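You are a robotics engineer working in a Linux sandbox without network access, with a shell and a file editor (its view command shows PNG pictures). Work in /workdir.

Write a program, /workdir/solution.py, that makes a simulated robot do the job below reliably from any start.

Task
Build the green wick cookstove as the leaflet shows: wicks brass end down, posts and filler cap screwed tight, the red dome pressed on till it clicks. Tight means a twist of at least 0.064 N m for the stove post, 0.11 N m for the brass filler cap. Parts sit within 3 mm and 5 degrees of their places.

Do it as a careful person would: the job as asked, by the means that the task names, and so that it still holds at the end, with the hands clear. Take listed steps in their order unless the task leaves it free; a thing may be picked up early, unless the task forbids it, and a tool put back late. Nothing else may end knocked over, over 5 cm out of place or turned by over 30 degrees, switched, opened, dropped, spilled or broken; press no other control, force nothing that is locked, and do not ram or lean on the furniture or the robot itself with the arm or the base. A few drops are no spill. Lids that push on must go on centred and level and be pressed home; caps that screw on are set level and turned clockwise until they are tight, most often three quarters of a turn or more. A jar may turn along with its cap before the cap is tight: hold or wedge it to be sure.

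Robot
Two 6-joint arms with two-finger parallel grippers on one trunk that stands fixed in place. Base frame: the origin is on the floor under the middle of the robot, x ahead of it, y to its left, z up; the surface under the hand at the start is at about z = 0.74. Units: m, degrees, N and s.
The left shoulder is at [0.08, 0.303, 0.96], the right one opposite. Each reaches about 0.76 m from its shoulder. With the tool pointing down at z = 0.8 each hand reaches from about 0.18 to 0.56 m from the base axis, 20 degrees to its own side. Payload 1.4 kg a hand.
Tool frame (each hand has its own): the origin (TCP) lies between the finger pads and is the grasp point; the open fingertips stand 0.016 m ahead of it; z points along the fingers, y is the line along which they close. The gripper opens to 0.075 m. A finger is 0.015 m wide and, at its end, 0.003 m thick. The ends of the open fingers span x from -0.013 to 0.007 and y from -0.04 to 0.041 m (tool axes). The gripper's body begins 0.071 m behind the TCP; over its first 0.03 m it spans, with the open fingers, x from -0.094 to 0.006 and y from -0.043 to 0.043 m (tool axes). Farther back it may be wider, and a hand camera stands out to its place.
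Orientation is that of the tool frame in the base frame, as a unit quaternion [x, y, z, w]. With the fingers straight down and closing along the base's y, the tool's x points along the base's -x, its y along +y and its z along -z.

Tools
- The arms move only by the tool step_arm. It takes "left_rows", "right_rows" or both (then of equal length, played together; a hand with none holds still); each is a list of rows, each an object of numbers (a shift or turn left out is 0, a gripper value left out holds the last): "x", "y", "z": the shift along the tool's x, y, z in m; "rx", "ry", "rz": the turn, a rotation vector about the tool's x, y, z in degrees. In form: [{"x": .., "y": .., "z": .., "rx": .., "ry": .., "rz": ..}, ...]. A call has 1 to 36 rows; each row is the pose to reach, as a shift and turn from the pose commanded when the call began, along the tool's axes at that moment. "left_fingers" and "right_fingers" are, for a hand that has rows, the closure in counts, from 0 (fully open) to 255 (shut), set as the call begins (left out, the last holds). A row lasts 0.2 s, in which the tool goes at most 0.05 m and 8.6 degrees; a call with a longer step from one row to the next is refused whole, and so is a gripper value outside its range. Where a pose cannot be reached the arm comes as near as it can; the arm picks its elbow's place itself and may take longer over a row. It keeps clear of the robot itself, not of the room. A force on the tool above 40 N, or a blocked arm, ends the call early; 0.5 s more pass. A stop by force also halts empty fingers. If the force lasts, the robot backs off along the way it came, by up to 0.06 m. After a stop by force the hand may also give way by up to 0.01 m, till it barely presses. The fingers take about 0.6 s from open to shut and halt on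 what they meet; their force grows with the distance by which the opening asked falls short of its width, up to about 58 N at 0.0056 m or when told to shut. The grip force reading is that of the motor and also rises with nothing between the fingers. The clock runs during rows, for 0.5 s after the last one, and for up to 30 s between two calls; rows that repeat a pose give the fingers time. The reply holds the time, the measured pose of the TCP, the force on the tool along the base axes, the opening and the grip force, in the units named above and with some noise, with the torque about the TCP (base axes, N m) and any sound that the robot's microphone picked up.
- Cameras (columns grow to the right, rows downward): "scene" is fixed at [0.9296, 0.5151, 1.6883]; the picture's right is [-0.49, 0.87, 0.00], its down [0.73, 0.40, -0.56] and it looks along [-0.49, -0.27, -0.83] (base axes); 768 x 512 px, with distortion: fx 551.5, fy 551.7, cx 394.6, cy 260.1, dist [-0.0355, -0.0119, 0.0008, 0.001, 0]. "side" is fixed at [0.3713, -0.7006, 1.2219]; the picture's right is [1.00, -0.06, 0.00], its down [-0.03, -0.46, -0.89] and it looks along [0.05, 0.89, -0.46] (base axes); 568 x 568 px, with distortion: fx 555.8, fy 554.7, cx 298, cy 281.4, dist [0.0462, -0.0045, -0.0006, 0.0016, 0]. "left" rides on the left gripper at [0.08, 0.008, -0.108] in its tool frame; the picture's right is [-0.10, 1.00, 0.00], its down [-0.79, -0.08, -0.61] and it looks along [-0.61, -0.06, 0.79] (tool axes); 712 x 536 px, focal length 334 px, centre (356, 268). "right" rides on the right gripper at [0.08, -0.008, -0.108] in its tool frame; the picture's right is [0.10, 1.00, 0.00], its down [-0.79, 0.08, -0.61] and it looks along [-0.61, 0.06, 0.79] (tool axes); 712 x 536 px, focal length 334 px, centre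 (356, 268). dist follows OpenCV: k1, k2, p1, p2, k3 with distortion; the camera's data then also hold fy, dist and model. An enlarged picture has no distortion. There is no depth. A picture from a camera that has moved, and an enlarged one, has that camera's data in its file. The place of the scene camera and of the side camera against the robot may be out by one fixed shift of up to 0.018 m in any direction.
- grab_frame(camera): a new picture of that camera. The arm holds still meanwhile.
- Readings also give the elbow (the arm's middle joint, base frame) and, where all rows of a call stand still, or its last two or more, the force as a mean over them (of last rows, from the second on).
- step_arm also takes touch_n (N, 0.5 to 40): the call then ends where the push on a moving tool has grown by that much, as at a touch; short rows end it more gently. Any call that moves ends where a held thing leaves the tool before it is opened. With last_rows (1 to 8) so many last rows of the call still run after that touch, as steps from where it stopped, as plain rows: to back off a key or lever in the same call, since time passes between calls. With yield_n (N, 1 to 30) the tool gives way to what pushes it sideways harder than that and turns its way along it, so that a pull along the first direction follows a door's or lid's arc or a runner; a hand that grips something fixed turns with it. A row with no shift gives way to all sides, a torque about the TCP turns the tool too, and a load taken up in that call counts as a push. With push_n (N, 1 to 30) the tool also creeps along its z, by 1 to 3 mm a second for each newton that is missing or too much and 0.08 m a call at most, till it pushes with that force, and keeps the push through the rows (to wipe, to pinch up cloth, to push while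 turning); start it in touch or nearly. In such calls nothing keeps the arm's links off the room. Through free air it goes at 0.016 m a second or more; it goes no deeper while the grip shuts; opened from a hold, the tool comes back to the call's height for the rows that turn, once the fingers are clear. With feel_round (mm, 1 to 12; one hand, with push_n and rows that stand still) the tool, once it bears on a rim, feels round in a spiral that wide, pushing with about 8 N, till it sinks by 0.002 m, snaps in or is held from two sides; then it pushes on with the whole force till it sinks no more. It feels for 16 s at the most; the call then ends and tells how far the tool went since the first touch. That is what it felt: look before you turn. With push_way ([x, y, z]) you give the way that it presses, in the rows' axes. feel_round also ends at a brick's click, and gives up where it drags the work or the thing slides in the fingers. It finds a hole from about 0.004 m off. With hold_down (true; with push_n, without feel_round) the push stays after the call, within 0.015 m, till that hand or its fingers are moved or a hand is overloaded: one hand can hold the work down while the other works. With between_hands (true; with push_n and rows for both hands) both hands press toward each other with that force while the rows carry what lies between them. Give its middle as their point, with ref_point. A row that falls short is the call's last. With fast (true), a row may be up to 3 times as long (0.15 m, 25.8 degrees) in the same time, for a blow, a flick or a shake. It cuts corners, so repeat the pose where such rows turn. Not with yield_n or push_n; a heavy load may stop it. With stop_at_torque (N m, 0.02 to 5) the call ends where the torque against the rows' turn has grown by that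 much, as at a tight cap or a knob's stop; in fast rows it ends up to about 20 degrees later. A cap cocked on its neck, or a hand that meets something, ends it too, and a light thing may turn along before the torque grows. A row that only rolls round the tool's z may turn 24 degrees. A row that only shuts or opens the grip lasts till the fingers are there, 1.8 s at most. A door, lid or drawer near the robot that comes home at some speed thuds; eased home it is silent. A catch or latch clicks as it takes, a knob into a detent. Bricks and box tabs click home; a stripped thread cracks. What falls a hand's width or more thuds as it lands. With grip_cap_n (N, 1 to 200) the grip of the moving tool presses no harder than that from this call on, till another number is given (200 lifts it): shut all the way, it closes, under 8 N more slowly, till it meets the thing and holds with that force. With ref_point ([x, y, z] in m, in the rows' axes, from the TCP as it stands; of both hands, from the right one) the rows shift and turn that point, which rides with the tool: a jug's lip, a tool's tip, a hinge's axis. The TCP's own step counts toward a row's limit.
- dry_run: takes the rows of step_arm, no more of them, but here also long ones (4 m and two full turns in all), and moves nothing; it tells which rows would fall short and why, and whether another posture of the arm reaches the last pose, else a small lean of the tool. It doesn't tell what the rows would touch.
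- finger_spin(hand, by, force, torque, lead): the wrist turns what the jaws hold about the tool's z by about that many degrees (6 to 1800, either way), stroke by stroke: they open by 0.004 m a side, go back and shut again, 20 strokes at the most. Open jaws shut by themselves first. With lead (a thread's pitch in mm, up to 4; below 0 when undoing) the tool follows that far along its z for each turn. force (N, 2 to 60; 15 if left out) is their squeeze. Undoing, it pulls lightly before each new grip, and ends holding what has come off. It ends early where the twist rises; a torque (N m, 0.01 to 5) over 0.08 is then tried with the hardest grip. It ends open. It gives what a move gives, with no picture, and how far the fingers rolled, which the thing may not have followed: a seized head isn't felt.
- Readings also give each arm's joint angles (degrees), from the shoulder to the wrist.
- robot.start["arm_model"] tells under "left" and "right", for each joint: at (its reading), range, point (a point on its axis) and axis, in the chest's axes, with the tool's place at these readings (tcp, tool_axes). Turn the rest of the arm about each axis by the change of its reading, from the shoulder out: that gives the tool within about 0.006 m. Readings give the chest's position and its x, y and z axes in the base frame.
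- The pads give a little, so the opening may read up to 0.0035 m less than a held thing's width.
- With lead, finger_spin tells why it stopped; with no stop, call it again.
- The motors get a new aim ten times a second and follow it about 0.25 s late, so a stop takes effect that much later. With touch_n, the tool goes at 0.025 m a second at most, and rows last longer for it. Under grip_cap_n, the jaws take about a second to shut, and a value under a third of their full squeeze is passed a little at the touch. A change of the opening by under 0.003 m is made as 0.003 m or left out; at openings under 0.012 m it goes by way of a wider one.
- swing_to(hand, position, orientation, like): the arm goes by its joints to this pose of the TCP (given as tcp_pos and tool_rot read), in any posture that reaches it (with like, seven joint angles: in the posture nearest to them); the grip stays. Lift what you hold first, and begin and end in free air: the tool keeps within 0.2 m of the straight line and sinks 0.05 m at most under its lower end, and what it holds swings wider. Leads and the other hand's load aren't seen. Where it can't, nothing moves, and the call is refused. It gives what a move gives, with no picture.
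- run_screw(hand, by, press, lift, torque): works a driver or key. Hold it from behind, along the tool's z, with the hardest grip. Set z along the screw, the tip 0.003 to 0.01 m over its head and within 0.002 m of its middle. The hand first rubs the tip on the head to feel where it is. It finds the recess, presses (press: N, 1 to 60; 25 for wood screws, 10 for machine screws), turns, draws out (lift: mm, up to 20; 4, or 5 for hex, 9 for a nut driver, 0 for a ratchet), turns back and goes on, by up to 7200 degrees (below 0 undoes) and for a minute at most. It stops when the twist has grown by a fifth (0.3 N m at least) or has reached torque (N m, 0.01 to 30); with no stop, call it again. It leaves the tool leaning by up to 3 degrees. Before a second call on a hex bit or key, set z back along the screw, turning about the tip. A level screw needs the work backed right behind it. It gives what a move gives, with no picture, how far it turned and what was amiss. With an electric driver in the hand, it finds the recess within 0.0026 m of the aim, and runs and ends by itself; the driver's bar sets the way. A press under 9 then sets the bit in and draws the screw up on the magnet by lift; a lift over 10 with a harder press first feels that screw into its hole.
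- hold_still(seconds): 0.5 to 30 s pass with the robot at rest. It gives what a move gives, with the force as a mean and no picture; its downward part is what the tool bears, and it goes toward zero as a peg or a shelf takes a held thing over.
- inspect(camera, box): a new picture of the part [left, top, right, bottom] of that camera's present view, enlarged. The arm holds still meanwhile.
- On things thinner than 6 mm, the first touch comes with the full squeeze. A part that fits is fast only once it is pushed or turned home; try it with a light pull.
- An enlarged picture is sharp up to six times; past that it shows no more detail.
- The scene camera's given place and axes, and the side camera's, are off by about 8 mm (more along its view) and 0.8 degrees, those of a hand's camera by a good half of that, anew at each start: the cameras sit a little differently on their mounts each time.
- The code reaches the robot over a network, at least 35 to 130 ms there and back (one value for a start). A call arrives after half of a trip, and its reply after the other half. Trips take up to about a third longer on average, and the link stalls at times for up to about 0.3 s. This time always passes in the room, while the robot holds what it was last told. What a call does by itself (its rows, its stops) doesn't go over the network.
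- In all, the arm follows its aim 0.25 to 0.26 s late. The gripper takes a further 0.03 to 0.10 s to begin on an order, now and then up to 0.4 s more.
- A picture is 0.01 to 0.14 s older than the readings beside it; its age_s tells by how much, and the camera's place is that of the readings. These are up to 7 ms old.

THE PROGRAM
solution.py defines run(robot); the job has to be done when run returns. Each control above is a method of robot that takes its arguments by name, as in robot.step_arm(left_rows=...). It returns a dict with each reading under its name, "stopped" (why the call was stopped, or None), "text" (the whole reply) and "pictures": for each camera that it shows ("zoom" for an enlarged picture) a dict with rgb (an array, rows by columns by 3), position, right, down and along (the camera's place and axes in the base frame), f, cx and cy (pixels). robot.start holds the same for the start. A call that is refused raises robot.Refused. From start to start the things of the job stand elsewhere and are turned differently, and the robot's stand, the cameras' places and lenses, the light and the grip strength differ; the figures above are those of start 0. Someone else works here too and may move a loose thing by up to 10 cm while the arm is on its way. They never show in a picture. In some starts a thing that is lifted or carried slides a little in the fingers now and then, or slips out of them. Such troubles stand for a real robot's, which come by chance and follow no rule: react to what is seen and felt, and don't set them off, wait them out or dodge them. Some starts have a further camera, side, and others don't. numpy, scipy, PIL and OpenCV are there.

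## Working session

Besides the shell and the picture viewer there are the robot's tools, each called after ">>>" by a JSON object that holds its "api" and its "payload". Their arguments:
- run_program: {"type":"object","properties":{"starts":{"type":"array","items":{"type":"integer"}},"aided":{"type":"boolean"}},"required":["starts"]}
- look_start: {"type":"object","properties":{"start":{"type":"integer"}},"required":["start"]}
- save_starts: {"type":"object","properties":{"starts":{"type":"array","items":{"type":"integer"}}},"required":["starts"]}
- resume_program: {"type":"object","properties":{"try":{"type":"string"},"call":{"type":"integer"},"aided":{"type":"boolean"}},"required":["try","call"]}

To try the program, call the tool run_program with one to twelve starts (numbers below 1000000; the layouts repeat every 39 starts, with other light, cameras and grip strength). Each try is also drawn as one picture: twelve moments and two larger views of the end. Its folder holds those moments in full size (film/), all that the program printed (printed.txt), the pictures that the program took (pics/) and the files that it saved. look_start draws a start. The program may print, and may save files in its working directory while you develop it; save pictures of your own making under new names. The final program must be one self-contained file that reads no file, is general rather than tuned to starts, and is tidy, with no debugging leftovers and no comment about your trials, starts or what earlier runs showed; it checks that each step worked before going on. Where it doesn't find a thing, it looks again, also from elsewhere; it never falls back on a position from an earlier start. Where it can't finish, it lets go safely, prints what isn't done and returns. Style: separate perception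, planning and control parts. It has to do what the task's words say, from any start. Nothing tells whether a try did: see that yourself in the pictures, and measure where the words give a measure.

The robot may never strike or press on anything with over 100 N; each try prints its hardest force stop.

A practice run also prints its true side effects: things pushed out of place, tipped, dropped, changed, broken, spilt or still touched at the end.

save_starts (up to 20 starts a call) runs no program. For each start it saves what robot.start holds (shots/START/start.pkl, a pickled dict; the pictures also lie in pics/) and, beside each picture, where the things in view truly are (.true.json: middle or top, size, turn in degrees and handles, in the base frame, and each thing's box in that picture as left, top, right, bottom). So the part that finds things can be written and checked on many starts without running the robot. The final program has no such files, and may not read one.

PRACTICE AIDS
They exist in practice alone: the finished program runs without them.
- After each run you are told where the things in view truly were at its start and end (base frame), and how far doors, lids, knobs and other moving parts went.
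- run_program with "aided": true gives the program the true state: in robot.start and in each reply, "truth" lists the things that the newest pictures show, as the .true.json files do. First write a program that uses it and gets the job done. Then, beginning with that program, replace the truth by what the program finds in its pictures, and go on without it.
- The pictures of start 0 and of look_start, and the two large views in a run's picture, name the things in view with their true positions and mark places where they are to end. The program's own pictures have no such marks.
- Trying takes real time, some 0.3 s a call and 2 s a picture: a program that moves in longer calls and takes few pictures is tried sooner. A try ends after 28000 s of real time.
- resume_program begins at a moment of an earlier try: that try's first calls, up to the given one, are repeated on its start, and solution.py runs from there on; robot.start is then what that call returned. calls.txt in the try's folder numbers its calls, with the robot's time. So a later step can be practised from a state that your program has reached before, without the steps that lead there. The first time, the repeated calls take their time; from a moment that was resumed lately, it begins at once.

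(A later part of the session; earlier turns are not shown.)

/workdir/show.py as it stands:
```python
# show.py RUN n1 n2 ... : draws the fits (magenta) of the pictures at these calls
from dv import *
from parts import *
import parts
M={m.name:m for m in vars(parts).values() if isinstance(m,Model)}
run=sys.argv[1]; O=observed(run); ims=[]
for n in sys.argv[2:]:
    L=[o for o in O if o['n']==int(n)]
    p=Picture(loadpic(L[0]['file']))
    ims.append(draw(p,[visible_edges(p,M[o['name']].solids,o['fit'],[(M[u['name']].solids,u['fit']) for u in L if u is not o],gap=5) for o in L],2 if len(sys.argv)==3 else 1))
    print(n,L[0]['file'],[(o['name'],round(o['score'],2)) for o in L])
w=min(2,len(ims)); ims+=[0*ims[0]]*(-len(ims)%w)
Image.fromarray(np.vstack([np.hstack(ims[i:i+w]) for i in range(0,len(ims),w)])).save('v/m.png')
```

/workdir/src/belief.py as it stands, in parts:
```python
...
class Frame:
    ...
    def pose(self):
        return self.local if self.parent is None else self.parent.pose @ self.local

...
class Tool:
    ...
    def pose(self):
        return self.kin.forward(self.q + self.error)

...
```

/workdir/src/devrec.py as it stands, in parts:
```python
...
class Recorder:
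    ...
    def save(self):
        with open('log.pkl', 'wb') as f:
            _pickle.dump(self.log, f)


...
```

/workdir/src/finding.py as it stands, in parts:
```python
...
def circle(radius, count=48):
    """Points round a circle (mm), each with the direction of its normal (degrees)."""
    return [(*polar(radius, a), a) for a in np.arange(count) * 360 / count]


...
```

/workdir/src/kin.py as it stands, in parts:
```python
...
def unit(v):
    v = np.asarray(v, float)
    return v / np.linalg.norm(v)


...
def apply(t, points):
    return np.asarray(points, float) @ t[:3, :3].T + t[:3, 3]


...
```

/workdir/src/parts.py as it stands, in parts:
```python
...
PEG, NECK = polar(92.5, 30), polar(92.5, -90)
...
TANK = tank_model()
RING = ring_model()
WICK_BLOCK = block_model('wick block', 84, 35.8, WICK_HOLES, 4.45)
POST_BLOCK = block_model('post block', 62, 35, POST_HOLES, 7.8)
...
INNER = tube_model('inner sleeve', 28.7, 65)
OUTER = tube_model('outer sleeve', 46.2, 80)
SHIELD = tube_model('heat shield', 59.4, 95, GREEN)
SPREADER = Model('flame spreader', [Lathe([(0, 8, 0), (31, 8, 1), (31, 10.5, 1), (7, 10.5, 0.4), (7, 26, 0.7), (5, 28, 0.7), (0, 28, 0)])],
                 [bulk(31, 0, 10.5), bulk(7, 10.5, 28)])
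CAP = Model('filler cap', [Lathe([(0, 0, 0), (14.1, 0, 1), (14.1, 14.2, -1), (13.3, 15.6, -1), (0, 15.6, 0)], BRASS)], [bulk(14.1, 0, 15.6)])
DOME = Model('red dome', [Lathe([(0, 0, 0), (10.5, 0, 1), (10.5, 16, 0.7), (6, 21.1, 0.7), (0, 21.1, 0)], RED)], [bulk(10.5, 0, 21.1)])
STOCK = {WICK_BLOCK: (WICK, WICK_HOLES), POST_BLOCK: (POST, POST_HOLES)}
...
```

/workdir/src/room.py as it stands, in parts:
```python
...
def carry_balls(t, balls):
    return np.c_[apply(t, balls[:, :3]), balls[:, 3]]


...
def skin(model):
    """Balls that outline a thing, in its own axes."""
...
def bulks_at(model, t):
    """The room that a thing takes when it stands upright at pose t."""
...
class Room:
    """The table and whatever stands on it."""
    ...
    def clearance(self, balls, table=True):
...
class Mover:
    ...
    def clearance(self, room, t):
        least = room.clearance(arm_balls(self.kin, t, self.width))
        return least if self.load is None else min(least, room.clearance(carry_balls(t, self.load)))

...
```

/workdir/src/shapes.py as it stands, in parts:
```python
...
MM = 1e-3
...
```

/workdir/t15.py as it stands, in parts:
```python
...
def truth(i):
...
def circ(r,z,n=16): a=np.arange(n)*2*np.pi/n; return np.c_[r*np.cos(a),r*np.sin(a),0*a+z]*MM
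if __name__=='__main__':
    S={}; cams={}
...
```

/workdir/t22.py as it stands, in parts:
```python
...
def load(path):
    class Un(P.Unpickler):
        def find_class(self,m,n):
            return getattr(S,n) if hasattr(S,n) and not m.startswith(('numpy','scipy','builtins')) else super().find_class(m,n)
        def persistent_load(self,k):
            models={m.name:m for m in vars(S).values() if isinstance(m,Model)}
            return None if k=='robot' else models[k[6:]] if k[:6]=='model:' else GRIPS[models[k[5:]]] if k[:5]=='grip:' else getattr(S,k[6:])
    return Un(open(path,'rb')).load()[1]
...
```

View /workdir/v/m.png

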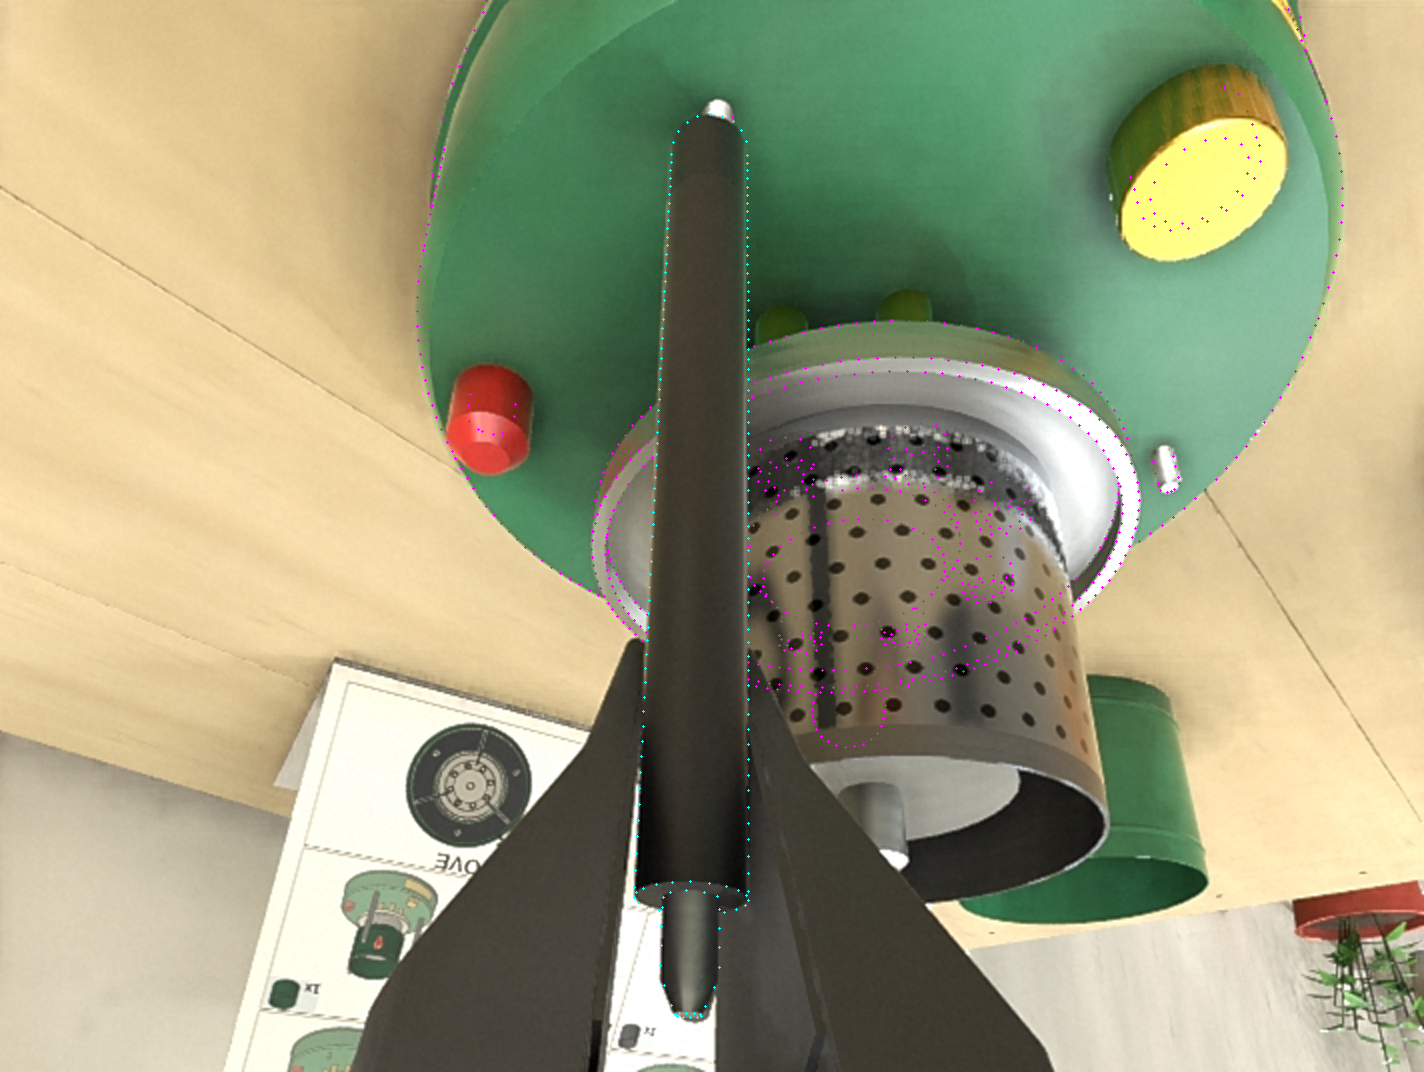

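```bash
cd /workdir; python - <<'E'
import pickle
P=pickle.load(open('v/props.pkl','rb')); print(type(P), P[0] if not isinstance(P,dict) else list(P.items())[:3])
from t15 import *
o=truth(0); print({k:(v[:2,3].round(3) if isinstance(v,np.ndarray) else v if k=='nw' else [p[:2,3] for p in v]) for k,v in o.items()})
E
ls v | head -50; sed -n 1,30p t16.py
```

```text
<class 'dict'> [(0, {'tank': [(np.float32(0.2712882), array([[1.   , 0.   , 0.   , 0.524],
       [0.   , 1.   , 0.   , 0.13 ],
       [0.   , 0.   , 1.   , 0.74 ],
       [0.   , 0.   , 0.   , 1.   ]])), (np.float32(0.1176136), array([[1.  , 0.  , 0.  , 0.47],
       [0.  , 1.  , 0.  , 0.13],
       [0.  , 0.  , 1.  , 0.74],
       [0.  , 0.  , 0.  , 1.  ]])), (np.float32(0.10421437), array([[1.   , 0.   , 0.   , 0.524],
       [0.   , 1.   , 0.   , 0.076],
       [0.   , 0.   , 1.   , 0.74 ],
       [0.   , 0.   , 0.   , 1.   ]])), (np.float32(0.09846829), array([[1.   , 0.   , 0.   , 0.56 ],
       [0.   , 1.   , 0.   , 0.092],
       [0.   , 0.   , 1.   , 0.74 ],
       [0.   , 0.   , 0.   , 1.   ]])), (np.float32(0.090605244), array([[1.   , 0.   , 0.   , 0.492],
       [0.   , 1.   , 0.   , 0.17 ],
       [0.   , 0.   , 1.   , 0.74 ],
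       [0.   , 0.   , 0.   , 1.   ]]))], 'inner': [(np.float32(0.7309585), array([[1.   , 0.   , 0.   , 0.336],
       [0.   , 1.   , 0.   , 0.638],
       [0.   , 0.   , 1.   , 0.74 ],
       [0.   , 0.   , 0.   , 1.   ]])), (np.float32(0.49636498), array([[1.   , 0.   , 0.   , 0.386],
       [0.   , 1.   , 0.   , 0.634],
       [0.   , 0.   , 1.   , 0.74 ],
       [0.   , 0.   , 0.   , 1.   ]])), (np.float32(0.43079135), array([[1.   , 0.   , 0.   , 0.532],
       [0.   , 1.   , 0.   , 0.638],
       [0.   , 0.   , 1.   , 0.74 ],
       [0.   , 0.   , 0.   , 1.   ]])), (np.float32(0.41766855), array([[1.   , 0.   , 0.   , 0.462],
       [0.   , 1.   , 0.   , 0.62 ],
       [0.   , 0.   , 1.   , 0.74 ],
       [0.   , 0.   , 0.   , 1.   ]])), (np.float32(0.414062), array([[1.   , 0.   , 0.   , 0.454],
       [0.   , 1.   , 0.   , 0.636],
       [0.   , 0.   , 1.   , 0.74 ],
       [0.   , 0.   , 0.   , 1.   ]]))], 'outer': [(np.float32(0.69251317), array([[1.   , 0.   , 0.   , 0.482],
       [0.   , 1.   , 0.   , 0.634],
       [0.   , 0.   , 1.   , 0.74 ],
       [0.   , 0.   , 0.   , 1.   ]])), (np.float32(0.57212675), array([[1.   , 0.   , 0.   , 0.522],
       [0.   , 1.   , 0.   , 0.626],
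       [0.   , 0.   , 1.   , 0.74 ],
       [0.   , 0.   , 0.   , 1.   ]])), (np.float32(0.4481432), array([[1.   , 0.   , 0.   , 0.622],
       [0.   , 1.   , 0.   , 0.44 ],
       [0.   , 0.   , 1.   , 0.74 ],
       [0.   , 0.   , 0.   , 1.   ]])), (np.float32(0.38112006), array([[ 1.   ,  0.   ,  0.   ,  0.366],
       [ 0.   ,  1.   ,  0.   , -0.074],
       [ 0.   ,  0.   ,  1.   ,  0.74 ],
       [ 0.   ,  0.   ,  0.   ,  1.   ]])), (np.float32(0.36552233), array([[1.   , 0.   , 0.   , 0.392],
       [0.   , 1.   , 0.   , 0.422],
       [0.   , 0.   , 1.   , 0.74 ],
       [0.   , 0.   , 0.   , 1.   ]]))], 'shield': [(np.float32(0.37708783), array([[1.  , 0.  , 0.  , 0.58],
       [0.  , 1.  , 0.  , 0.43],
       [0.  , 0.  , 1.  , 0.74],
       [0.  , 0.  , 0.  , 1.  ]])), (np.float32(0.13946642), array([[1.   , 0.   , 0.   , 0.62 ],
       [0.   , 1.   , 0.   , 0.164],
       [0.   , 0.   , 1.   , 0.74 ],
       [0.   , 0.   , 0.   , 1.   ]])), (np.float32(0.13884549), array([[1.   , 0.   , 0.   , 0.566],
       [0.   , 1.   , 0.   , 0.192],
       [0.   , 0.   , 1.   , 0.74 ],
       [0.   , 0.   , 0.   , 1.   ]])), (np.float32(0.13279486), array([[1.   , 0.   , 0.   , 0.588],
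       [0.   , 1.   , 0.   , 0.206],
       [0.   , 0.   , 1.   , 0.74 ],
       [0.   , 0.   , 0.   , 1.   ]])), (np.float32(0.114130415), array([[1.  , 0.  , 0.  , 0.53],
       [0.  , 1.  , 0.  , 0.19],
       [0.  , 0.  , 1.  , 0.74],
       [0.  , 0.  , 0.  , 1.  ]]))], 'spreader': [(np.float32(0.6861915), array([[1.   , 0.   , 0.   , 0.312],
       [0.   , 1.   , 0.   , 0.186],
       [0.   , 0.   , 1.   , 0.74 ],
       [0.   , 0.   , 0.   , 1.   ]])), (np.float32(0.4479526), array([[1.   , 0.   , 0.   , 0.724],
       [0.   , 1.   , 0.   , 0.516],
       [0.   , 0.   , 1.   , 0.74 ],
       [0.   , 0.   , 0.   , 1.   ]])), (np.float32(0.3721302), array([[1.   , 0.   , 0.   , 0.46 ],
       [0.   , 1.   , 0.   , 0.064],
       [0.   , 0.   , 1.   , 0.74 ],
       [0.   , 0.   , 0.   , 1.   ]])), (np.float32(0.29604757), array([[ 1.   ,  0.   ,  0.   ,  0.576],
       [ 0.   ,  1.   ,  0.   , -0.216],
       [ 0.   ,  0.   ,  1.   ,  0.74 ],
       [ 0.   ,  0.   ,  0.   ,  1.   ]])), (np.float32(0.2816802), array([[1.   , 0.   , 0.   , 0.844],
       [0.   , 1.   , 0.   , 0.144],
       [0.   , 0.   , 1.   , 0.74 ],
       [0.   , 0.   , 0.   , 1.   ]]))], 'ring': [(np.float32(0.1862339), array([[ 1.   ,  0.   ,  0.   ,  0.642],
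       [ 0.   ,  1.   ,  0.   , -0.176],
       [ 0.   ,  0.   ,  1.   ,  0.74 ],
       [ 0.   ,  0.   ,  0.   ,  1.   ]])), (np.float32(0.11048899), array([[1.   , 0.   , 0.   , 0.552],
       [0.   , 1.   , 0.   , 0.46 ],
       [0.   , 0.   , 1.   , 0.74 ],
       [0.   , 0.   , 0.   , 1.   ]])), (np.float32(0.10295922), array([[1.   , 0.   , 0.   , 0.558],
       [0.   , 1.   , 0.   , 0.382],
       [0.   , 0.   , 1.   , 0.74 ],
       [0.   , 0.   , 0.   , 1.   ]])), (np.float32(0.10254495), array([[1.   , 0.   , 0.   , 0.228],
       [0.   , 1.   , 0.   , 0.072],
       [0.   , 0.   , 1.   , 0.74 ],
       [0.   , 0.   , 0.   , 1.   ]])), (np.float32(0.10225007), array([[1.   , 0.   , 0.   , 0.268],
       [0.   , 1.   , 0.   , 0.094],
       [0.   , 0.   , 1.   , 0.74 ],
       [0.   , 0.   , 0.   , 1.   ]]))], 'wicks': [(np.float32(0.4205573), array([[ 0.0348995 , -0.99939083,  0.        ,  0.338     ],
       [ 0.99939083,  0.0348995 ,  0.        ,  0.368     ],
       [ 0.        ,  0.        ,  1.        ,  0.74      ],
       [ 0.        ,  0.        ,  0.        ,  1.        ]])), (np.float32(0.41307813), array([[ 0.0348995 , -0.99939083,  0.        ,  0.358     ],
       [ 0.99939083,  0.0348995 ,  0.        ,  0.368     ],
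       [ 0.        ,  0.        ,  1.        ,  0.74      ],
       [ 0.        ,  0.        ,  0.        ,  1.        ]])), (np.float32(0.39256576), array([[-0.10452846, -0.9945219 ,  0.        ,  0.338     ],
       [ 0.9945219 , -0.10452846,  0.        , -0.134     ],
       [ 0.        ,  0.        ,  1.        ,  0.74      ],
       [ 0.        ,  0.        ,  0.        ,  1.        ]])), (np.float32(0.24661346), array([[ 1.   ,  0.   ,  0.   ,  0.668],
       [ 0.   ,  1.   ,  0.   , -0.55 ],
       [ 0.   ,  0.   ,  1.   ,  0.74 ],
       [ 0.   ,  0.   ,  0.   ,  1.   ]])), (np.float32(0.24325602), array([[ 0.80901699, -0.58778525,  0.        ,  0.312     ],
       [ 0.58778525,  0.80901699,  0.        , -0.176     ],
       [ 0.        ,  0.        ,  1.        ,  0.74      ],
       [ 0.        ,  0.        ,  0.        ,  1.        ]]))], 'postb': [(np.float32(0.5480171), array([[ 1.   ,  0.   ,  0.   ,  0.67 ],
       [ 0.   ,  1.   ,  0.   , -0.544],
       [ 0.   ,  0.   ,  1.   ,  0.74 ],
       [ 0.   ,  0.   ,  0.   ,  1.   ]])), (np.float32(0.502273), array([[-0.99756405, -0.06975647,  0.        ,  0.64      ],
       [ 0.06975647, -0.99756405,  0.        , -0.544     ],
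       [ 0.        ,  0.        ,  1.        ,  0.74      ],
       [ 0.        ,  0.        ,  0.        ,  1.        ]])), (np.float32(0.43634307), array([[ 0.0348995 , -0.99939083,  0.        ,  0.368     ],
       [ 0.99939083,  0.0348995 ,  0.        ,  0.368     ],
       [ 0.        ,  0.        ,  1.        ,  0.74      ],
       [ 0.        ,  0.        ,  0.        ,  1.        ]])), (np.float32(0.4058028), array([[-0.10452846, -0.9945219 ,  0.        ,  0.348     ],
       [ 0.9945219 , -0.10452846,  0.        , -0.132     ],
       [ 0.        ,  0.        ,  1.        ,  0.74      ],
       [ 0.        ,  0.        ,  0.        ,  1.        ]])), (np.float32(0.39046937), array([[-0.10452846, -0.9945219 ,  0.        ,  0.326     ],
       [ 0.9945219 , -0.10452846,  0.        , -0.15      ],
       [ 0.        ,  0.        ,  1.        ,  0.74      ],
       [ 0.        ,  0.        ,  0.        ,  1.        ]]))], 'cap': [(np.float32(0.38460433), array([[1.   , 0.   , 0.   , 0.382],
       [0.   , 1.   , 0.   , 0.428],
       [0.   , 0.   , 1.   , 0.74 ],
       [0.   , 0.   , 0.   , 1.   ]])), (np.float32(0.34353325), array([[1.   , 0.   , 0.   , 0.372],
       [0.   , 1.   , 0.   , 0.3  ],
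       [0.   , 0.   , 1.   , 0.74 ],
       [0.   , 0.   , 0.   , 1.   ]])), (np.float32(0.31645477), array([[1.   , 0.   , 0.   , 0.324],
       [0.   , 1.   , 0.   , 0.106],
       [0.   , 0.   , 1.   , 0.74 ],
       [0.   , 0.   , 0.   , 1.   ]])), (np.float32(0.2818578), array([[ 1.   ,  0.   ,  0.   ,  0.574],
       [ 0.   ,  1.   ,  0.   , -0.548],
       [ 0.   ,  0.   ,  1.   ,  0.74 ],
       [ 0.   ,  0.   ,  0.   ,  1.   ]])), (np.float32(0.2568219), array([[ 1.   ,  0.   ,  0.   ,  0.36 ],
       [ 0.   ,  1.   ,  0.   , -0.212],
       [ 0.   ,  0.   ,  1.   ,  0.74 ],
       [ 0.   ,  0.   ,  0.   ,  1.   ]]))], 'dome': [(np.float32(0.6081163), array([[1.   , 0.   , 0.   , 0.31 ],
       [0.   , 1.   , 0.   , 0.032],
       [0.   , 0.   , 1.   , 0.74 ],
       [0.   , 0.   , 0.   , 1.   ]])), (np.float32(0.1505123), array([[1.   , 0.   , 0.   , 0.844],
       [0.   , 1.   , 0.   , 0.368],
       [0.   , 0.   , 1.   , 0.74 ],
       [0.   , 0.   , 0.   , 1.   ]])), (np.float32(0.12672782), array([[1.   , 0.   , 0.   , 0.6  ],
       [0.   , 1.   , 0.   , 0.804],
       [0.   , 0.   , 1.   , 0.74 ],
       [0.   , 0.   , 0.   , 1.   ]])), (np.float32(0.10371062), array([[1.   , 0.   , 0.   , 0.746],
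       [0.   , 1.   , 0.   , 0.546],
       [0.   , 0.   , 1.   , 0.74 ],
       [0.   , 0.   , 0.   , 1.   ]])), (np.float32(0.10273207), array([[1.   , 0.   , 0.   , 0.654],
       [0.   , 1.   , 0.   , 0.716],
       [0.   , 0.   , 1.   , 0.74 ],
       [0.   , 0.   , 0.   , 1.   ]]))]}), (1, {'tank': [(np.float32(0.40757883), array([[ 1.   ,  0.   ,  0.   ,  0.48 ],
       [ 0.   ,  1.   ,  0.   , -0.034],
       [ 0.   ,  0.   ,  1.   ,  0.74 ],
       [ 0.   ,  0.   ,  0.   ,  1.   ]])), (np.float32(0.35383227), array([[ 1.   ,  0.   ,  0.   ,  0.492],
       [ 0.   ,  1.   ,  0.   , -0.088],
       [ 0.   ,  0.   ,  1.   ,  0.74 ],
       [ 0.   ,  0.   ,  0.   ,  1.   ]])), (np.float32(0.15086392), array([[1.   , 0.   , 0.   , 0.466],
       [0.   , 1.   , 0.   , 0.002],
       [0.   , 0.   , 1.   , 0.74 ],
       [0.   , 0.   , 0.   , 1.   ]])), (np.float32(0.14180703), array([[1.   , 0.   , 0.   , 0.626],
       [0.   , 1.   , 0.   , 0.226],
       [0.   , 0.   , 1.   , 0.74 ],
       [0.   , 0.   , 0.   , 1.   ]])), (np.float32(0.13638823), array([[ 1.   ,  0.   ,  0.   ,  0.43 ],
       [ 0.   ,  1.   ,  0.   , -0.154],
       [ 0.   ,  0.   ,  1.   ,  0.74 ],
       [ 0.   ,  0.   ,  0.   ,  1.   ]]))], 'inner': [(np.float32(0.6637989), array([[1.   , 0.   , 0.   , 0.436],
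       [0.   , 1.   , 0.   , 0.46 ],
       [0.   , 0.   , 1.   , 0.74 ],
       [0.   , 0.   , 0.   , 1.   ]])), (np.float32(0.3963506), array([[1.   , 0.   , 0.   , 0.396],
       [0.   , 1.   , 0.   , 0.096],
       [0.   , 0.   , 1.   , 0.74 ],
       [0.   , 0.   , 0.   , 1.   ]])), (np.float32(0.39433533), array([[1.   , 0.   , 0.   , 0.616],
       [0.   , 1.   , 0.   , 0.338],
       [0.   , 0.   , 1.   , 0.74 ],
       [0.   , 0.   , 0.   , 1.   ]])), (np.float32(0.37573192), array([[1.   , 0.   , 0.   , 0.458],
       [0.   , 1.   , 0.   , 0.352],
       [0.   , 0.   , 1.   , 0.74 ],
       [0.   , 0.   , 0.   , 1.   ]])), (np.float32(0.35487977), array([[1.   , 0.   , 0.   , 0.354],
       [0.   , 1.   , 0.   , 0.09 ],
       [0.   , 0.   , 1.   , 0.74 ],
       [0.   , 0.   , 0.   , 1.   ]]))], 'outer': [(np.float32(0.6163928), array([[1.   , 0.   , 0.   , 0.622],
       [0.   , 1.   , 0.   , 0.458],
       [0.   , 0.   , 1.   , 0.74 ],
       [0.   , 0.   , 0.   , 1.   ]])), (np.float32(0.45360252), array([[1.  , 0.  , 0.  , 0.63],
       [0.  , 1.  , 0.  , 0.33],
       [0.  , 0.  , 1.  , 0.74],
       [0.  , 0.  , 0.  , 1.  ]])), (np.float32(0.35989895), array([[ 1.   ,  0.   ,  0.   ,  0.368],
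       [ 0.   ,  1.   ,  0.   , -0.346],
       [ 0.   ,  0.   ,  1.   ,  0.74 ],
       [ 0.   ,  0.   ,  0.   ,  1.   ]])), (np.float32(0.3532578), array([[1.   , 0.   , 0.   , 0.372],
       [0.   , 1.   , 0.   , 0.088],
       [0.   , 0.   , 1.   , 0.74 ],
       [0.   , 0.   , 0.   , 1.   ]])), (np.float32(0.3175014), array([[ 1.   ,  0.   ,  0.   ,  0.382],
       [ 0.   ,  1.   ,  0.   , -0.274],
       [ 0.   ,  0.   ,  1.   ,  0.74 ],
       [ 0.   ,  0.   ,  0.   ,  1.   ]]))], 'shield': [(np.float32(0.63204974), array([[1.   , 0.   , 0.   , 0.584],
       [0.   , 1.   , 0.   , 0.19 ],
       [0.   , 0.   , 1.   , 0.74 ],
       [0.   , 0.   , 0.   , 1.   ]])), (np.float32(0.3111451), array([[1.   , 0.   , 0.   , 0.598],
       [0.   , 1.   , 0.   , 0.078],
       [0.   , 0.   , 1.   , 0.74 ],
       [0.   , 0.   , 0.   , 1.   ]])), (np.float32(0.24902487), array([[ 1.   ,  0.   ,  0.   ,  0.47 ],
       [ 0.   ,  1.   ,  0.   , -0.166],
       [ 0.   ,  0.   ,  1.   ,  0.74 ],
       [ 0.   ,  0.   ,  0.   ,  1.   ]])), (np.float32(0.17842656), array([[ 1.   ,  0.   ,  0.   ,  0.536],
       [ 0.   ,  1.   ,  0.   , -0.174],
       [ 0.   ,  0.   ,  1.   ,  0.74 ],
       [ 0.   ,  0.   ,  0.   ,  1.   ]])), (np.float32(0.16711108), array([[ 1.   ,  0.   ,  0.   ,  0.57 ],
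       [ 0.   ,  1.   ,  0.   , -0.126],
       [ 0.   ,  0.   ,  1.   ,  0.74 ],
       [ 0.   ,  0.   ,  0.   ,  1.   ]]))], 'spreader': [(np.float32(0.30121002), array([[1.   , 0.   , 0.   , 0.448],
       [0.   , 1.   , 0.   , 0.15 ],
       [0.   , 0.   , 1.   , 0.74 ],
       [0.   , 0.   , 0.   , 1.   ]])), (np.float32(0.2783854), array([[1.   , 0.   , 0.   , 0.452],
       [0.   , 1.   , 0.   , 0.082],
       [0.   , 0.   , 1.   , 0.74 ],
       [0.   , 0.   , 0.   , 1.   ]])), (np.float32(0.27405408), array([[ 1.   ,  0.   ,  0.   ,  0.23 ],
       [ 0.   ,  1.   ,  0.   , -0.526],
       [ 0.   ,  0.   ,  1.   ,  0.74 ],
       [ 0.   ,  0.   ,  0.   ,  1.   ]])), (np.float32(0.25499254), array([[1.  , 0.  , 0.  , 0.83],
       [0.  , 1.  , 0.  , 0.01],
       [0.  , 0.  , 1.  , 0.74],
       [0.  , 0.  , 0.  , 1.  ]])), (np.float32(0.21862954), array([[1.   , 0.   , 0.   , 0.42 ],
       [0.   , 1.   , 0.   , 0.106],
       [0.   , 0.   , 1.   , 0.74 ],
       [0.   , 0.   , 0.   , 1.   ]]))], 'ring': [(np.float32(0.65185946), array([[ 1.   ,  0.   ,  0.   ,  0.592],
       [ 0.   ,  1.   ,  0.   , -0.312],
       [ 0.   ,  0.   ,  1.   ,  0.74 ],
       [ 0.   ,  0.   ,  0.   ,  1.   ]])), (np.float32(0.14526515), array([[ 1.   ,  0.   ,  0.   ,  0.302],
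       [ 0.   ,  1.   ,  0.   , -0.232],
       [ 0.   ,  0.   ,  1.   ,  0.74 ],
       [ 0.   ,  0.   ,  0.   ,  1.   ]])), (np.float32(0.1310169), array([[ 1.   ,  0.   ,  0.   ,  0.562],
       [ 0.   ,  1.   ,  0.   , -0.342],
       [ 0.   ,  0.   ,  1.   ,  0.74 ],
       [ 0.   ,  0.   ,  0.   ,  1.   ]])), (np.float32(0.121259354), array([[ 1.   ,  0.   ,  0.   ,  0.56 ],
       [ 0.   ,  1.   ,  0.   , -0.282],
< truncated lines 237-251 >
....99939083, -0.0348995 ,  0.        ,  0.228     ],
       [ 0.        ,  0.        ,  1.        ,  0.74      ],
       [ 0.        ,  0.        ,  0.        ,  1.        ]])), (np.float32(0.22132975), array([[-0.61566148, -0.78801075,  0.        ,  0.34      ],
       [ 0.78801075, -0.61566148,  0.        , -0.21      ],
       [ 0.        ,  0.        ,  1.        ,  0.74      ],
       [ 0.        ,  0.        ,  0.        ,  1.        ]]))], 'postb': [(np.float32(0.48506978), array([[-0.10452846, -0.9945219 ,  0.        ,  0.352     ],
       [ 0.9945219 , -0.10452846,  0.        ,  0.234     ],
       [ 0.        ,  0.        ,  1.        ,  0.74      ],
       [ 0.        ,  0.        ,  0.        ,  1.        ]])), (np.float32(0.46513364), array([[ 0.30901699, -0.95105652,  0.        ,  0.348     ],
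       [ 0.95105652,  0.30901699,  0.        , -0.252     ],
       [ 0.        ,  0.        ,  1.        ,  0.74      ],
       [ 0.        ,  0.        ,  0.        ,  1.        ]])), (np.float32(0.4211515), array([[ 0.30901699, -0.95105652,  0.        ,  0.362     ],
       [ 0.95105652,  0.30901699,  0.        , -0.278     ],
       [ 0.        ,  0.        ,  1.        ,  0.74      ],
       [ 0.        ,  0.        ,  0.        ,  1.        ]])), (np.float32(0.41573596), array([[ 0.2419219 , -0.97029573,  0.        ,  0.366     ],
       [ 0.97029573,  0.2419219 ,  0.        , -0.264     ],
       [ 0.        ,  0.        ,  1.        ,  0.74      ],
       [ 0.        ,  0.        ,  0.        ,  1.        ]])), (np.float32(0.40171942), array([[-0.17364818, -0.98480775,  0.        ,  0.358     ],
       [ 0.98480775, -0.17364818,  0.        ,  0.186     ],
       [ 0.        ,  0.        ,  1.        ,  0.74      ],
       [ 0.        ,  0.        ,  0.        ,  1.        ]]))], 'cap': [(np.float32(0.3476058), array([[ 1.   ,  0.   ,  0.   ,  0.296],
       [ 0.   ,  1.   ,  0.   , -0.038],
       [ 0.   ,  0.   ,  1.   ,  0.74 ],
       [ 0.   ,  0.   ,  0.   ,  1.   ]])), (np.float32(0.22385313), array([[ 1.  ,  0.  ,  0.  ,  0.39],
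       [ 0.  ,  1.  ,  0.  , -0.21],
       [ 0.  ,  0.  ,  1.  ,  0.74],
       [ 0.  ,  0.  ,  0.  ,  1.  ]])), (np.float32(0.21007282), array([[1.   , 0.   , 0.   , 0.37 ],
       [0.   , 1.   , 0.   , 0.026],
       [0.   , 0.   , 1.   , 0.74 ],
       [0.   , 0.   , 0.   , 1.   ]])), (np.float32(0.19542438), array([[ 1.   ,  0.   ,  0.   ,  0.358],
       [ 0.   ,  1.   ,  0.   , -0.32 ],
       [ 0.   ,  0.   ,  1.   ,  0.74 ],
       [ 0.   ,  0.   ,  0.   ,  1.   ]])), (np.float32(0.18584336), array([[ 1.   ,  0.   ,  0.   ,  0.31 ],
       [ 0.   ,  1.   ,  0.   , -0.312],
       [ 0.   ,  0.   ,  1.   ,  0.74 ],
       [ 0.   ,  0.   ,  0.   ,  1.   ]]))], 'dome': [(np.float32(0.634428), array([[1.   , 0.   , 0.   , 0.3  ],
       [0.   , 1.   , 0.   , 0.098],
       [0.   , 0.   , 1.   , 0.74 ],
       [0.   , 0.   , 0.   , 1.   ]])), (np.float32(0.086146146), array([[ 1.   ,  0.   ,  0.   ,  0.76 ],
       [ 0.   ,  1.   ,  0.   , -0.504],
       [ 0.   ,  0.   ,  1.   ,  0.74 ],
       [ 0.   ,  0.   ,  0.   ,  1.   ]])), (np.float32(0.084733814), array([[ 1.   ,  0.   ,  0.   ,  0.614],
       [ 0.   ,  1.   ,  0.   , -0.536],
       [ 0.   ,  0.   ,  1.   ,  0.74 ],
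       [ 0.   ,  0.   ,  0.   ,  1.   ]])), (np.float32(0.08300478), array([[ 1.   ,  0.   ,  0.   ,  0.796],
       [ 0.   ,  1.   ,  0.   , -0.496],
       [ 0.   ,  0.   ,  1.   ,  0.74 ],
       [ 0.   ,  0.   ,  0.   ,  1.   ]])), (np.float32(0.08286648), array([[1.   , 0.   , 0.   , 0.562],
       [0.   , 1.   , 0.   , 0.126],
       [0.   , 0.   , 1.   , 0.74 ],
       [0.   , 0.   , 0.   , 1.   ]]))]}), (2, {'tank': [(np.float32(0.5211397), array([[1.   , 0.   , 0.   , 0.594],
       [0.   , 1.   , 0.   , 0.07 ],
       [0.   , 0.   , 1.   , 0.74 ],
       [0.   , 0.   , 0.   , 1.   ]])), (np.float32(0.32672167), array([[1.  , 0.  , 0.  , 0.58],
       [0.  , 1.  , 0.  , 0.11],
       [0.  , 0.  , 1.  , 0.74],
       [0.  , 0.  , 0.  , 1.  ]])), (np.float32(0.19659449), array([[1.   , 0.   , 0.   , 0.66 ],
       [0.   , 1.   , 0.   , 0.278],
       [0.   , 0.   , 1.   , 0.74 ],
       [0.   , 0.   , 0.   , 1.   ]])), (np.float32(0.15494817), array([[1.   , 0.   , 0.   , 0.738],
       [0.   , 1.   , 0.   , 0.322],
       [0.   , 0.   , 1.   , 0.74 ],
       [0.   , 0.   , 0.   , 1.   ]])), (np.float32(0.13329202), array([[1.   , 0.   , 0.   , 0.602],
       [0.   , 1.   , 0.   , 0.21 ],
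       [0.   , 0.   , 1.   , 0.74 ],
       [0.   , 0.   , 0.   , 1.   ]]))], 'inner': [(np.float32(0.68097574), array([[1.   , 0.   , 0.   , 0.644],
       [0.   , 1.   , 0.   , 0.576],
       [0.   , 0.   , 1.   , 0.74 ],
       [0.   , 0.   , 0.   , 1.   ]])), (np.float32(0.514856), array([[1.   , 0.   , 0.   , 0.626],
       [0.   , 1.   , 0.   , 0.602],
       [0.   , 0.   , 1.   , 0.74 ],
       [0.   , 0.   , 0.   , 1.   ]])), (np.float32(0.4793414), array([[ 1.   ,  0.   ,  0.   ,  0.408],
       [ 0.   ,  1.   ,  0.   , -0.026],
       [ 0.   ,  0.   ,  1.   ,  0.74 ],
       [ 0.   ,  0.   ,  0.   ,  1.   ]])), (np.float32(0.42403466), array([[1.   , 0.   , 0.   , 0.582],
       [0.   , 1.   , 0.   , 0.49 ],
       [0.   , 0.   , 1.   , 0.74 ],
       [0.   , 0.   , 0.   , 1.   ]])), (np.float32(0.40871838), array([[ 1.   ,  0.   ,  0.   ,  0.72 ],
       [ 0.   ,  1.   ,  0.   , -0.218],
       [ 0.   ,  0.   ,  1.   ,  0.74 ],
       [ 0.   ,  0.   ,  0.   ,  1.   ]]))], 'outer': [(np.float32(0.69081616), array([[1.  , 0.  , 0.  , 0.61],
       [0.  , 1.  , 0.  , 0.44],
       [0.  , 0.  , 1.  , 0.74],
       [0.  , 0.  , 0.  , 1.  ]])), (np.float32(0.54112464), array([[1.   , 0.   , 0.   , 0.59 ],
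       [0.   , 1.   , 0.   , 0.482],
       [0.   , 0.   , 1.   , 0.74 ],
       [0.   , 0.   , 0.   , 1.   ]])), (np.float32(0.33077812), array([[1.   , 0.   , 0.   , 0.634],
       [0.   , 1.   , 0.   , 0.602],
       [0.   , 0.   , 1.   , 0.74 ],
       [0.   , 0.   , 0.   , 1.   ]])), (np.float32(0.32325426), array([[1.   , 0.   , 0.   , 0.426],
       [0.   , 1.   , 0.   , 0.412],
       [0.   , 0.   , 1.   , 0.74 ],
       [0.   , 0.   , 0.   , 1.   ]])), (np.float32(0.3016966), array([[1.   , 0.   , 0.   , 0.598],
       [0.   , 1.   , 0.   , 0.034],
       [0.   , 0.   , 1.   , 0.74 ],
       [0.   , 0.   , 0.   , 1.   ]]))], 'shield': [(np.float32(0.60026014), array([[1.   , 0.   , 0.   , 0.698],
       [0.   , 1.   , 0.   , 0.304],
       [0.   , 0.   , 1.   , 0.74 ],
       [0.   , 0.   , 0.   , 1.   ]])), (np.float32(0.3802871), array([[1.   , 0.   , 0.   , 0.674],
       [0.   , 1.   , 0.   , 0.35 ],
       [0.   , 0.   , 1.   , 0.74 ],
       [0.   , 0.   , 0.   , 1.   ]])), (np.float32(0.23048772), array([[1.   , 0.   , 0.   , 0.542],
       [0.   , 1.   , 0.   , 0.186],
       [0.   , 0.   , 1.   , 0.74 ],
       [0.   , 0.   , 0.   , 1.   ]])), (np.float32(0.21281004), array([[1.   , 0.   , 0.   , 0.614],
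       [0.   , 1.   , 0.   , 0.196],
       [0.   , 0.   , 1.   , 0.74 ],
       [0.   , 0.   , 0.   , 1.   ]])), (np.float32(0.19603781), array([[1.   , 0.   , 0.   , 0.526],
       [0.   , 1.   , 0.   , 0.164],
       [0.   , 0.   , 1.   , 0.74 ],
       [0.   , 0.   , 0.   , 1.   ]]))], 'spreader': [(np.float32(0.64327264), array([[1.   , 0.   , 0.   , 0.484],
       [0.   , 1.   , 0.   , 0.504],
       [0.   , 0.   , 1.   , 0.74 ],
       [0.   , 0.   , 0.   , 1.   ]])), (np.float32(0.35740387), array([[ 1.   ,  0.   ,  0.   ,  0.612],
       [ 0.   ,  1.   ,  0.   , -0.004],
       [ 0.   ,  0.   ,  1.   ,  0.74 ],
       [ 0.   ,  0.   ,  0.   ,  1.   ]])), (np.float32(0.2774396), array([[ 1.   ,  0.   ,  0.   ,  0.63 ],
       [ 0.   ,  1.   ,  0.   , -0.046],
       [ 0.   ,  0.   ,  1.   ,  0.74 ],
       [ 0.   ,  0.   ,  0.   ,  1.   ]])), (np.float32(0.27742136), array([[1.   , 0.   , 0.   , 0.852],
       [0.   , 1.   , 0.   , 0.492],
       [0.   , 0.   , 1.   , 0.74 ],
       [0.   , 0.   , 0.   , 1.   ]])), (np.float32(0.23880616), array([[ 1.  ,  0.  ,  0.  ,  0.6 ],
       [ 0.  ,  1.  ,  0.  , -0.05],
       [ 0.  ,  0.  ,  1.  ,  0.74],
       [ 0.  ,  0.  ,  0.  ,  1.  ]]))], 'ring': [(np.float32(0.63613945), array([[ 1.   ,  0.   ,  0.   ,  0.668],
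       [ 0.   ,  1.   ,  0.   , -0.26 ],
       [ 0.   ,  0.   ,  1.   ,  0.74 ],
       [ 0.   ,  0.   ,  0.   ,  1.   ]])), (np.float32(0.14374444), array([[1.   , 0.   , 0.   , 0.254],
       [0.   , 1.   , 0.   , 0.248],
       [0.   , 0.   , 1.   , 0.74 ],
       [0.   , 0.   , 0.   , 1.   ]])), (np.float32(0.1294913), array([[1.   , 0.   , 0.   , 0.26 ],
       [0.   , 1.   , 0.   , 0.266],
       [0.   , 0.   , 1.   , 0.74 ],
       [0.   , 0.   , 0.   , 1.   ]])), (np.float32(0.12652028), array([[1.  , 0.  , 0.  , 0.28],
       [0.  , 1.  , 0.  , 0.27],
       [0.  , 0.  , 1.  , 0.74],
       [0.  , 0.  , 0.  , 1.  ]])), (np.float32(0.117841534), array([[1.   , 0.   , 0.   , 0.254],
       [0.   , 1.   , 0.   , 0.332],
       [0.   , 0.   , 1.   , 0.74 ],
       [0.   , 0.   , 0.   , 1.   ]]))], 'wicks': [(np.float32(0.4483723), array([[-0.17364818, -0.98480775,  0.        ,  0.438     ],
       [ 0.98480775, -0.17364818,  0.        ,  0.336     ],
       [ 0.        ,  0.        ,  1.        ,  0.74      ],
       [ 0.        ,  0.        ,  0.        ,  1.        ]])), (np.float32(0.4332263), array([[-0.17364818, -0.98480775,  0.        ,  0.44      ],
       [ 0.98480775, -0.17364818,  0.        ,  0.318     ],
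       [ 0.        ,  0.        ,  1.        ,  0.74      ],
       [ 0.        ,  0.        ,  0.        ,  1.        ]])), (np.float32(0.21513067), array([[-0.0348995 , -0.99939083,  0.        ,  0.418     ],
       [ 0.99939083, -0.0348995 ,  0.        , -0.15      ],
       [ 0.        ,  0.        ,  1.        ,  0.74      ],
       [ 0.        ,  0.        ,  0.        ,  1.        ]])), (np.float32(0.20995842), array([[-0.10452846, -0.9945219 ,  0.        ,  0.446     ],
       [ 0.9945219 , -0.10452846,  0.        ,  0.276     ],
       [ 0.        ,  0.        ,  1.        ,  0.74      ],
       [ 0.        ,  0.        ,  0.        ,  1.        ]])), (np.float32(0.20861825), array([[ 0.0348995 , -0.99939083,  0.        ,  0.4       ],
       [ 0.99939083,  0.0348995 ,  0.        , -0.116     ],
       [ 0.        ,  0.        ,  1.        ,  0.74      ],
       [ 0.        ,  0.        ,  0.        ,  1.        ]]))], 'postb': [(np.float32(0.4807399), array([[-0.17364818, -0.98480775,  0.        ,  0.45      ],
       [ 0.98480775, -0.17364818,  0.        ,  0.338     ],
       [ 0.        ,  0.        ,  1.        ,  0.74      ],
       [ 0.        ,  0.        ,  0.        ,  1.        ]])), (np.float32(0.47710267), array([[-0.17364818, -0.98480775,  0.        ,  0.452     ],
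       [ 0.98480775, -0.17364818,  0.        ,  0.324     ],
       [ 0.        ,  0.        ,  1.        ,  0.74      ],
       [ 0.        ,  0.        ,  0.        ,  1.        ]])), (np.float32(0.41655463), array([[ 0.0348995 , -0.99939083,  0.        ,  0.412     ],
       [ 0.99939083,  0.0348995 ,  0.        , -0.15      ],
       [ 0.        ,  0.        ,  1.        ,  0.74      ],
       [ 0.        ,  0.        ,  0.        ,  1.        ]])), (np.float32(0.40050045), array([[ 0.0348995 , -0.99939083,  0.        ,  0.41      ],
       [ 0.99939083,  0.0348995 ,  0.        , -0.118     ],
       [ 0.        ,  0.        ,  1.        ,  0.74      ],
       [ 0.        ,  0.        ,  0.        ,  1.        ]])), (np.float32(0.39778665), array([[-0.17364818, -0.98480775,  0.        ,  0.428     ],
       [ 0.98480775, -0.17364818,  0.        ,  0.316     ],
       [ 0.        ,  0.        ,  1.        ,  0.74      ],
       [ 0.        ,  0.        ,  0.        ,  1.        ]]))], 'cap': [(np.float32(0.64410466), array([[1.   , 0.   , 0.   , 0.428],
       [0.   , 1.   , 0.   , 0.174],
       [0.   , 0.   , 1.   , 0.74 ],
       [0.   , 0.   , 0.   , 1.   ]])), (np.float32(0.24236092), array([[ 1.   ,  0.   ,  0.   ,  0.394],
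       [ 0.   ,  1.   ,  0.   , -0.076],
       [ 0.   ,  0.   ,  1.   ,  0.74 ],
       [ 0.   ,  0.   ,  0.   ,  1.   ]])), (np.float32(0.22902082), array([[1.   , 0.   , 0.   , 0.488],
       [0.   , 1.   , 0.   , 0.1  ],
       [0.   , 0.   , 1.   , 0.74 ],
       [0.   , 0.   , 0.   , 1.   ]])), (np.float32(0.21090335), array([[1.   , 0.   , 0.   , 0.398],
       [0.   , 1.   , 0.   , 0.386],
       [0.   , 0.   , 1.   , 0.74 ],
       [0.   , 0.   , 0.   , 1.   ]])), (np.float32(0.19932336), array([[1.   , 0.   , 0.   , 0.406],
       [0.   , 1.   , 0.   , 0.04 ],
       [0.   , 0.   , 1.   , 0.74 ],
       [0.   , 0.   , 0.   , 1.   ]]))], 'dome': [(np.float32(0.65822357), array([[1.   , 0.   , 0.   , 0.406],
       [0.   , 1.   , 0.   , 0.028],
       [0.   , 0.   , 1.   , 0.74 ],
       [0.   , 0.   , 0.   , 1.   ]])), (np.float32(0.14070958), array([[1.   , 0.   , 0.   , 0.84 ],
       [0.   , 1.   , 0.   , 0.816],
       [0.   , 0.   , 1.   , 0.74 ],
       [0.   , 0.   , 0.   , 1.   ]])), (np.float32(0.107188076), array([[1.   , 0.   , 0.   , 0.708],
       [0.   , 1.   , 0.   , 0.772],
       [0.   , 0.   , 1.   , 0.74 ],
       [0.   , 0.   , 0.   , 1.   ]])), (np.float32(0.08899839), array([[1.   , 0.   , 0.   , 0.354],
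       [0.   , 1.   , 0.   , 0.638],
       [0.   , 0.   , 1.   , 0.74 ],
       [0.   , 0.   , 0.   , 1.   ]])), (np.float32(0.08681174), array([[1.   , 0.   , 0.   , 0.64 ],
       [0.   , 1.   , 0.   , 0.558],
       [0.   , 0.   , 1.   , 0.74 ],
       [0.   , 0.   , 0.   , 1.   ]]))]})]
{'tank': array([0.509, 0.112]), 'inner': array([0.35 , 0.645]), 'outer': array([0.496, 0.637]), 'shield': array([0.583, 0.427]), 'spreader': array([0.315, 0.193]), 'ring': array([ 0.633, -0.182]), 'wicks': array([0.345, 0.375]), 'nw': 8, 'posts': [array([ 0.316, -0.103]), array([ 0.32 , -0.147])]}
a.png
b.png
fit1.pkl
handV.pkl
lag.pkl
leaf.png
m.png
parts.png
partviews.pkl
props.pkl
scenecams.pkl
scenes0.png
scenes12.png
scenes24.png
scenes36.png
survey.pkl
survey2.pkl
tankfit.pkl
tankpar.pkl
tankviews.pkl
from t15 import *
from finding import *
import time
cams=pickle.load(open('v/scenecams.pkl','rb')); R={}
names=dict(tank=TANK,inner=INNER,outer=OUTER,shield=SHIELD,spreader=SPREADER,ring=RING,wicks=WICK_BLOCK,postb=POST_BLOCK,cap=CAP,dome=DOME)
for i in range(39):
    st=pickle.load(open(f'shots/{i}/start.pkl','rb')); p=Picture(st['pictures']['scene']); o=truth(i); v=View(p,cams[i]); t0=time.time(); s=''; R[i]={}
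    for k,m in names.items():
        c=propose(v,MARKS[m],(.2,-.55),(.9,.85)); R[i][k]=c
        T=o.get(k,o['posts'][0] if k=='postb' else None)
        rank='?' if T is None else next((j for j,(l,t) in enumerate(c) if np.linalg.norm((t-T)[:2,3])<(.06 if k=='postb' else .015)),'X')
        s+=' %s%s %.2f/%.2f'%(k[:2],'' if rank in(0,'?') else '#%s'%rank,c[0][0],c[1][0])
    print(i,s,round(time.time()-t0,1))
pickle.dump(R,open('v/props.pkl','wb'))
```

```bash
cd /workdir; cat > t25.py <<'E'
from t15 import *
from room import *
P=pickle.load(open('v/props.pkl','rb')); L={}
for i in range(39):
    o=truth(i); l={m.name:o[k] for k,m in dict(tank=TANK,inner=INNER,outer=OUTER,shield=SHIELD,spreader=SPREADER,ring=RING,wicks=WICK_BLOCK).items() if k in o}
    ps=o['posts']
    if ps:
        c=[(abs(np.linalg.norm((t-ps[0])[:2,3])-0)+0,t) for _,t in P[i]['postb']]
        d=ps[0][:3,0] if len(ps)<2 else unit(ps[1][:3,3]-ps[0][:3,3])
        mid=ps[1][:3,3] if len(ps)>1 else ps[0][:3,3]+0.046*ps[0][:3,0]
        if len(ps)==3: mid=np.mean([p[:3,3] for p in ps],0)
        l[POST_BLOCK.name]=pose(mid,ps[0][:3,:3])
    for k,m in (('dome',DOME),('cap',CAP)):
        room=Room(bulks_at(M,l[M.name]) for M in (TANK,INNER,OUTER,SHIELD,SPREADER,RING,WICK_BLOCK,POST_BLOCK) if M.name in l)
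        c=[t for s,t in P[i][k] if s>0.2 and room.clearance(carry_balls(t,skin(m)),False)>0.01]
        if c: l[m.name]=c[0]
    L[i]=l
pickle.dump(L,open('v/layouts.pkl','wb'))
import parts
M={m.name:m for m in vars(parts).values() if isinstance(m,Model)}
def plot(l,tag,S=210):
    im=np.full((int(.75*S),int(1.35*S),3),255,np.uint8); px=lambda p:(int((.8-p[1])*S),int((.85-p[0])*S))
    for y in(.3,-.3):
        cv2.circle(im,px((.06,y)),int(.5*S),(220,220,220)); cv2.circle(im,px((.06,y)),int(.65*S),(255,220,220))
    for n,t in l.items():
        m=M[n]; col={'tank':(0,130,0),'red dome':(255,0,0),'filler cap':(200,150,0),'heat shield':(0,200,0)}.get(n,(0,0,0))
        cv2.polylines(im,[cv2.convexHull(np.array([px(p) for p in apply(t,skin(m)[:,:3])]))],True,col)
        if m is TANK:
            for at,c in ((PEG,(255,0,0)),(NECK,(200,150,0))): cv2.circle(im,px(apply(t,np.r_[at,0]*MM)),2,c,-1)
    cv2.putText(im,tag,(3,12),0,.4,(0,0,255)); im[-1]=0; im[:,-1]=0
    return im
if __name__=='__main__':
    ims=[plot(L[i],str(i)) for i in range(39)]+[plot({},'')]
    Image.fromarray(np.vstack([np.hstack(ims[i:i+5]) for i in range(0,40,5)])).save('v/m.png')
E
python t25.py
```

```text
(no output)
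```

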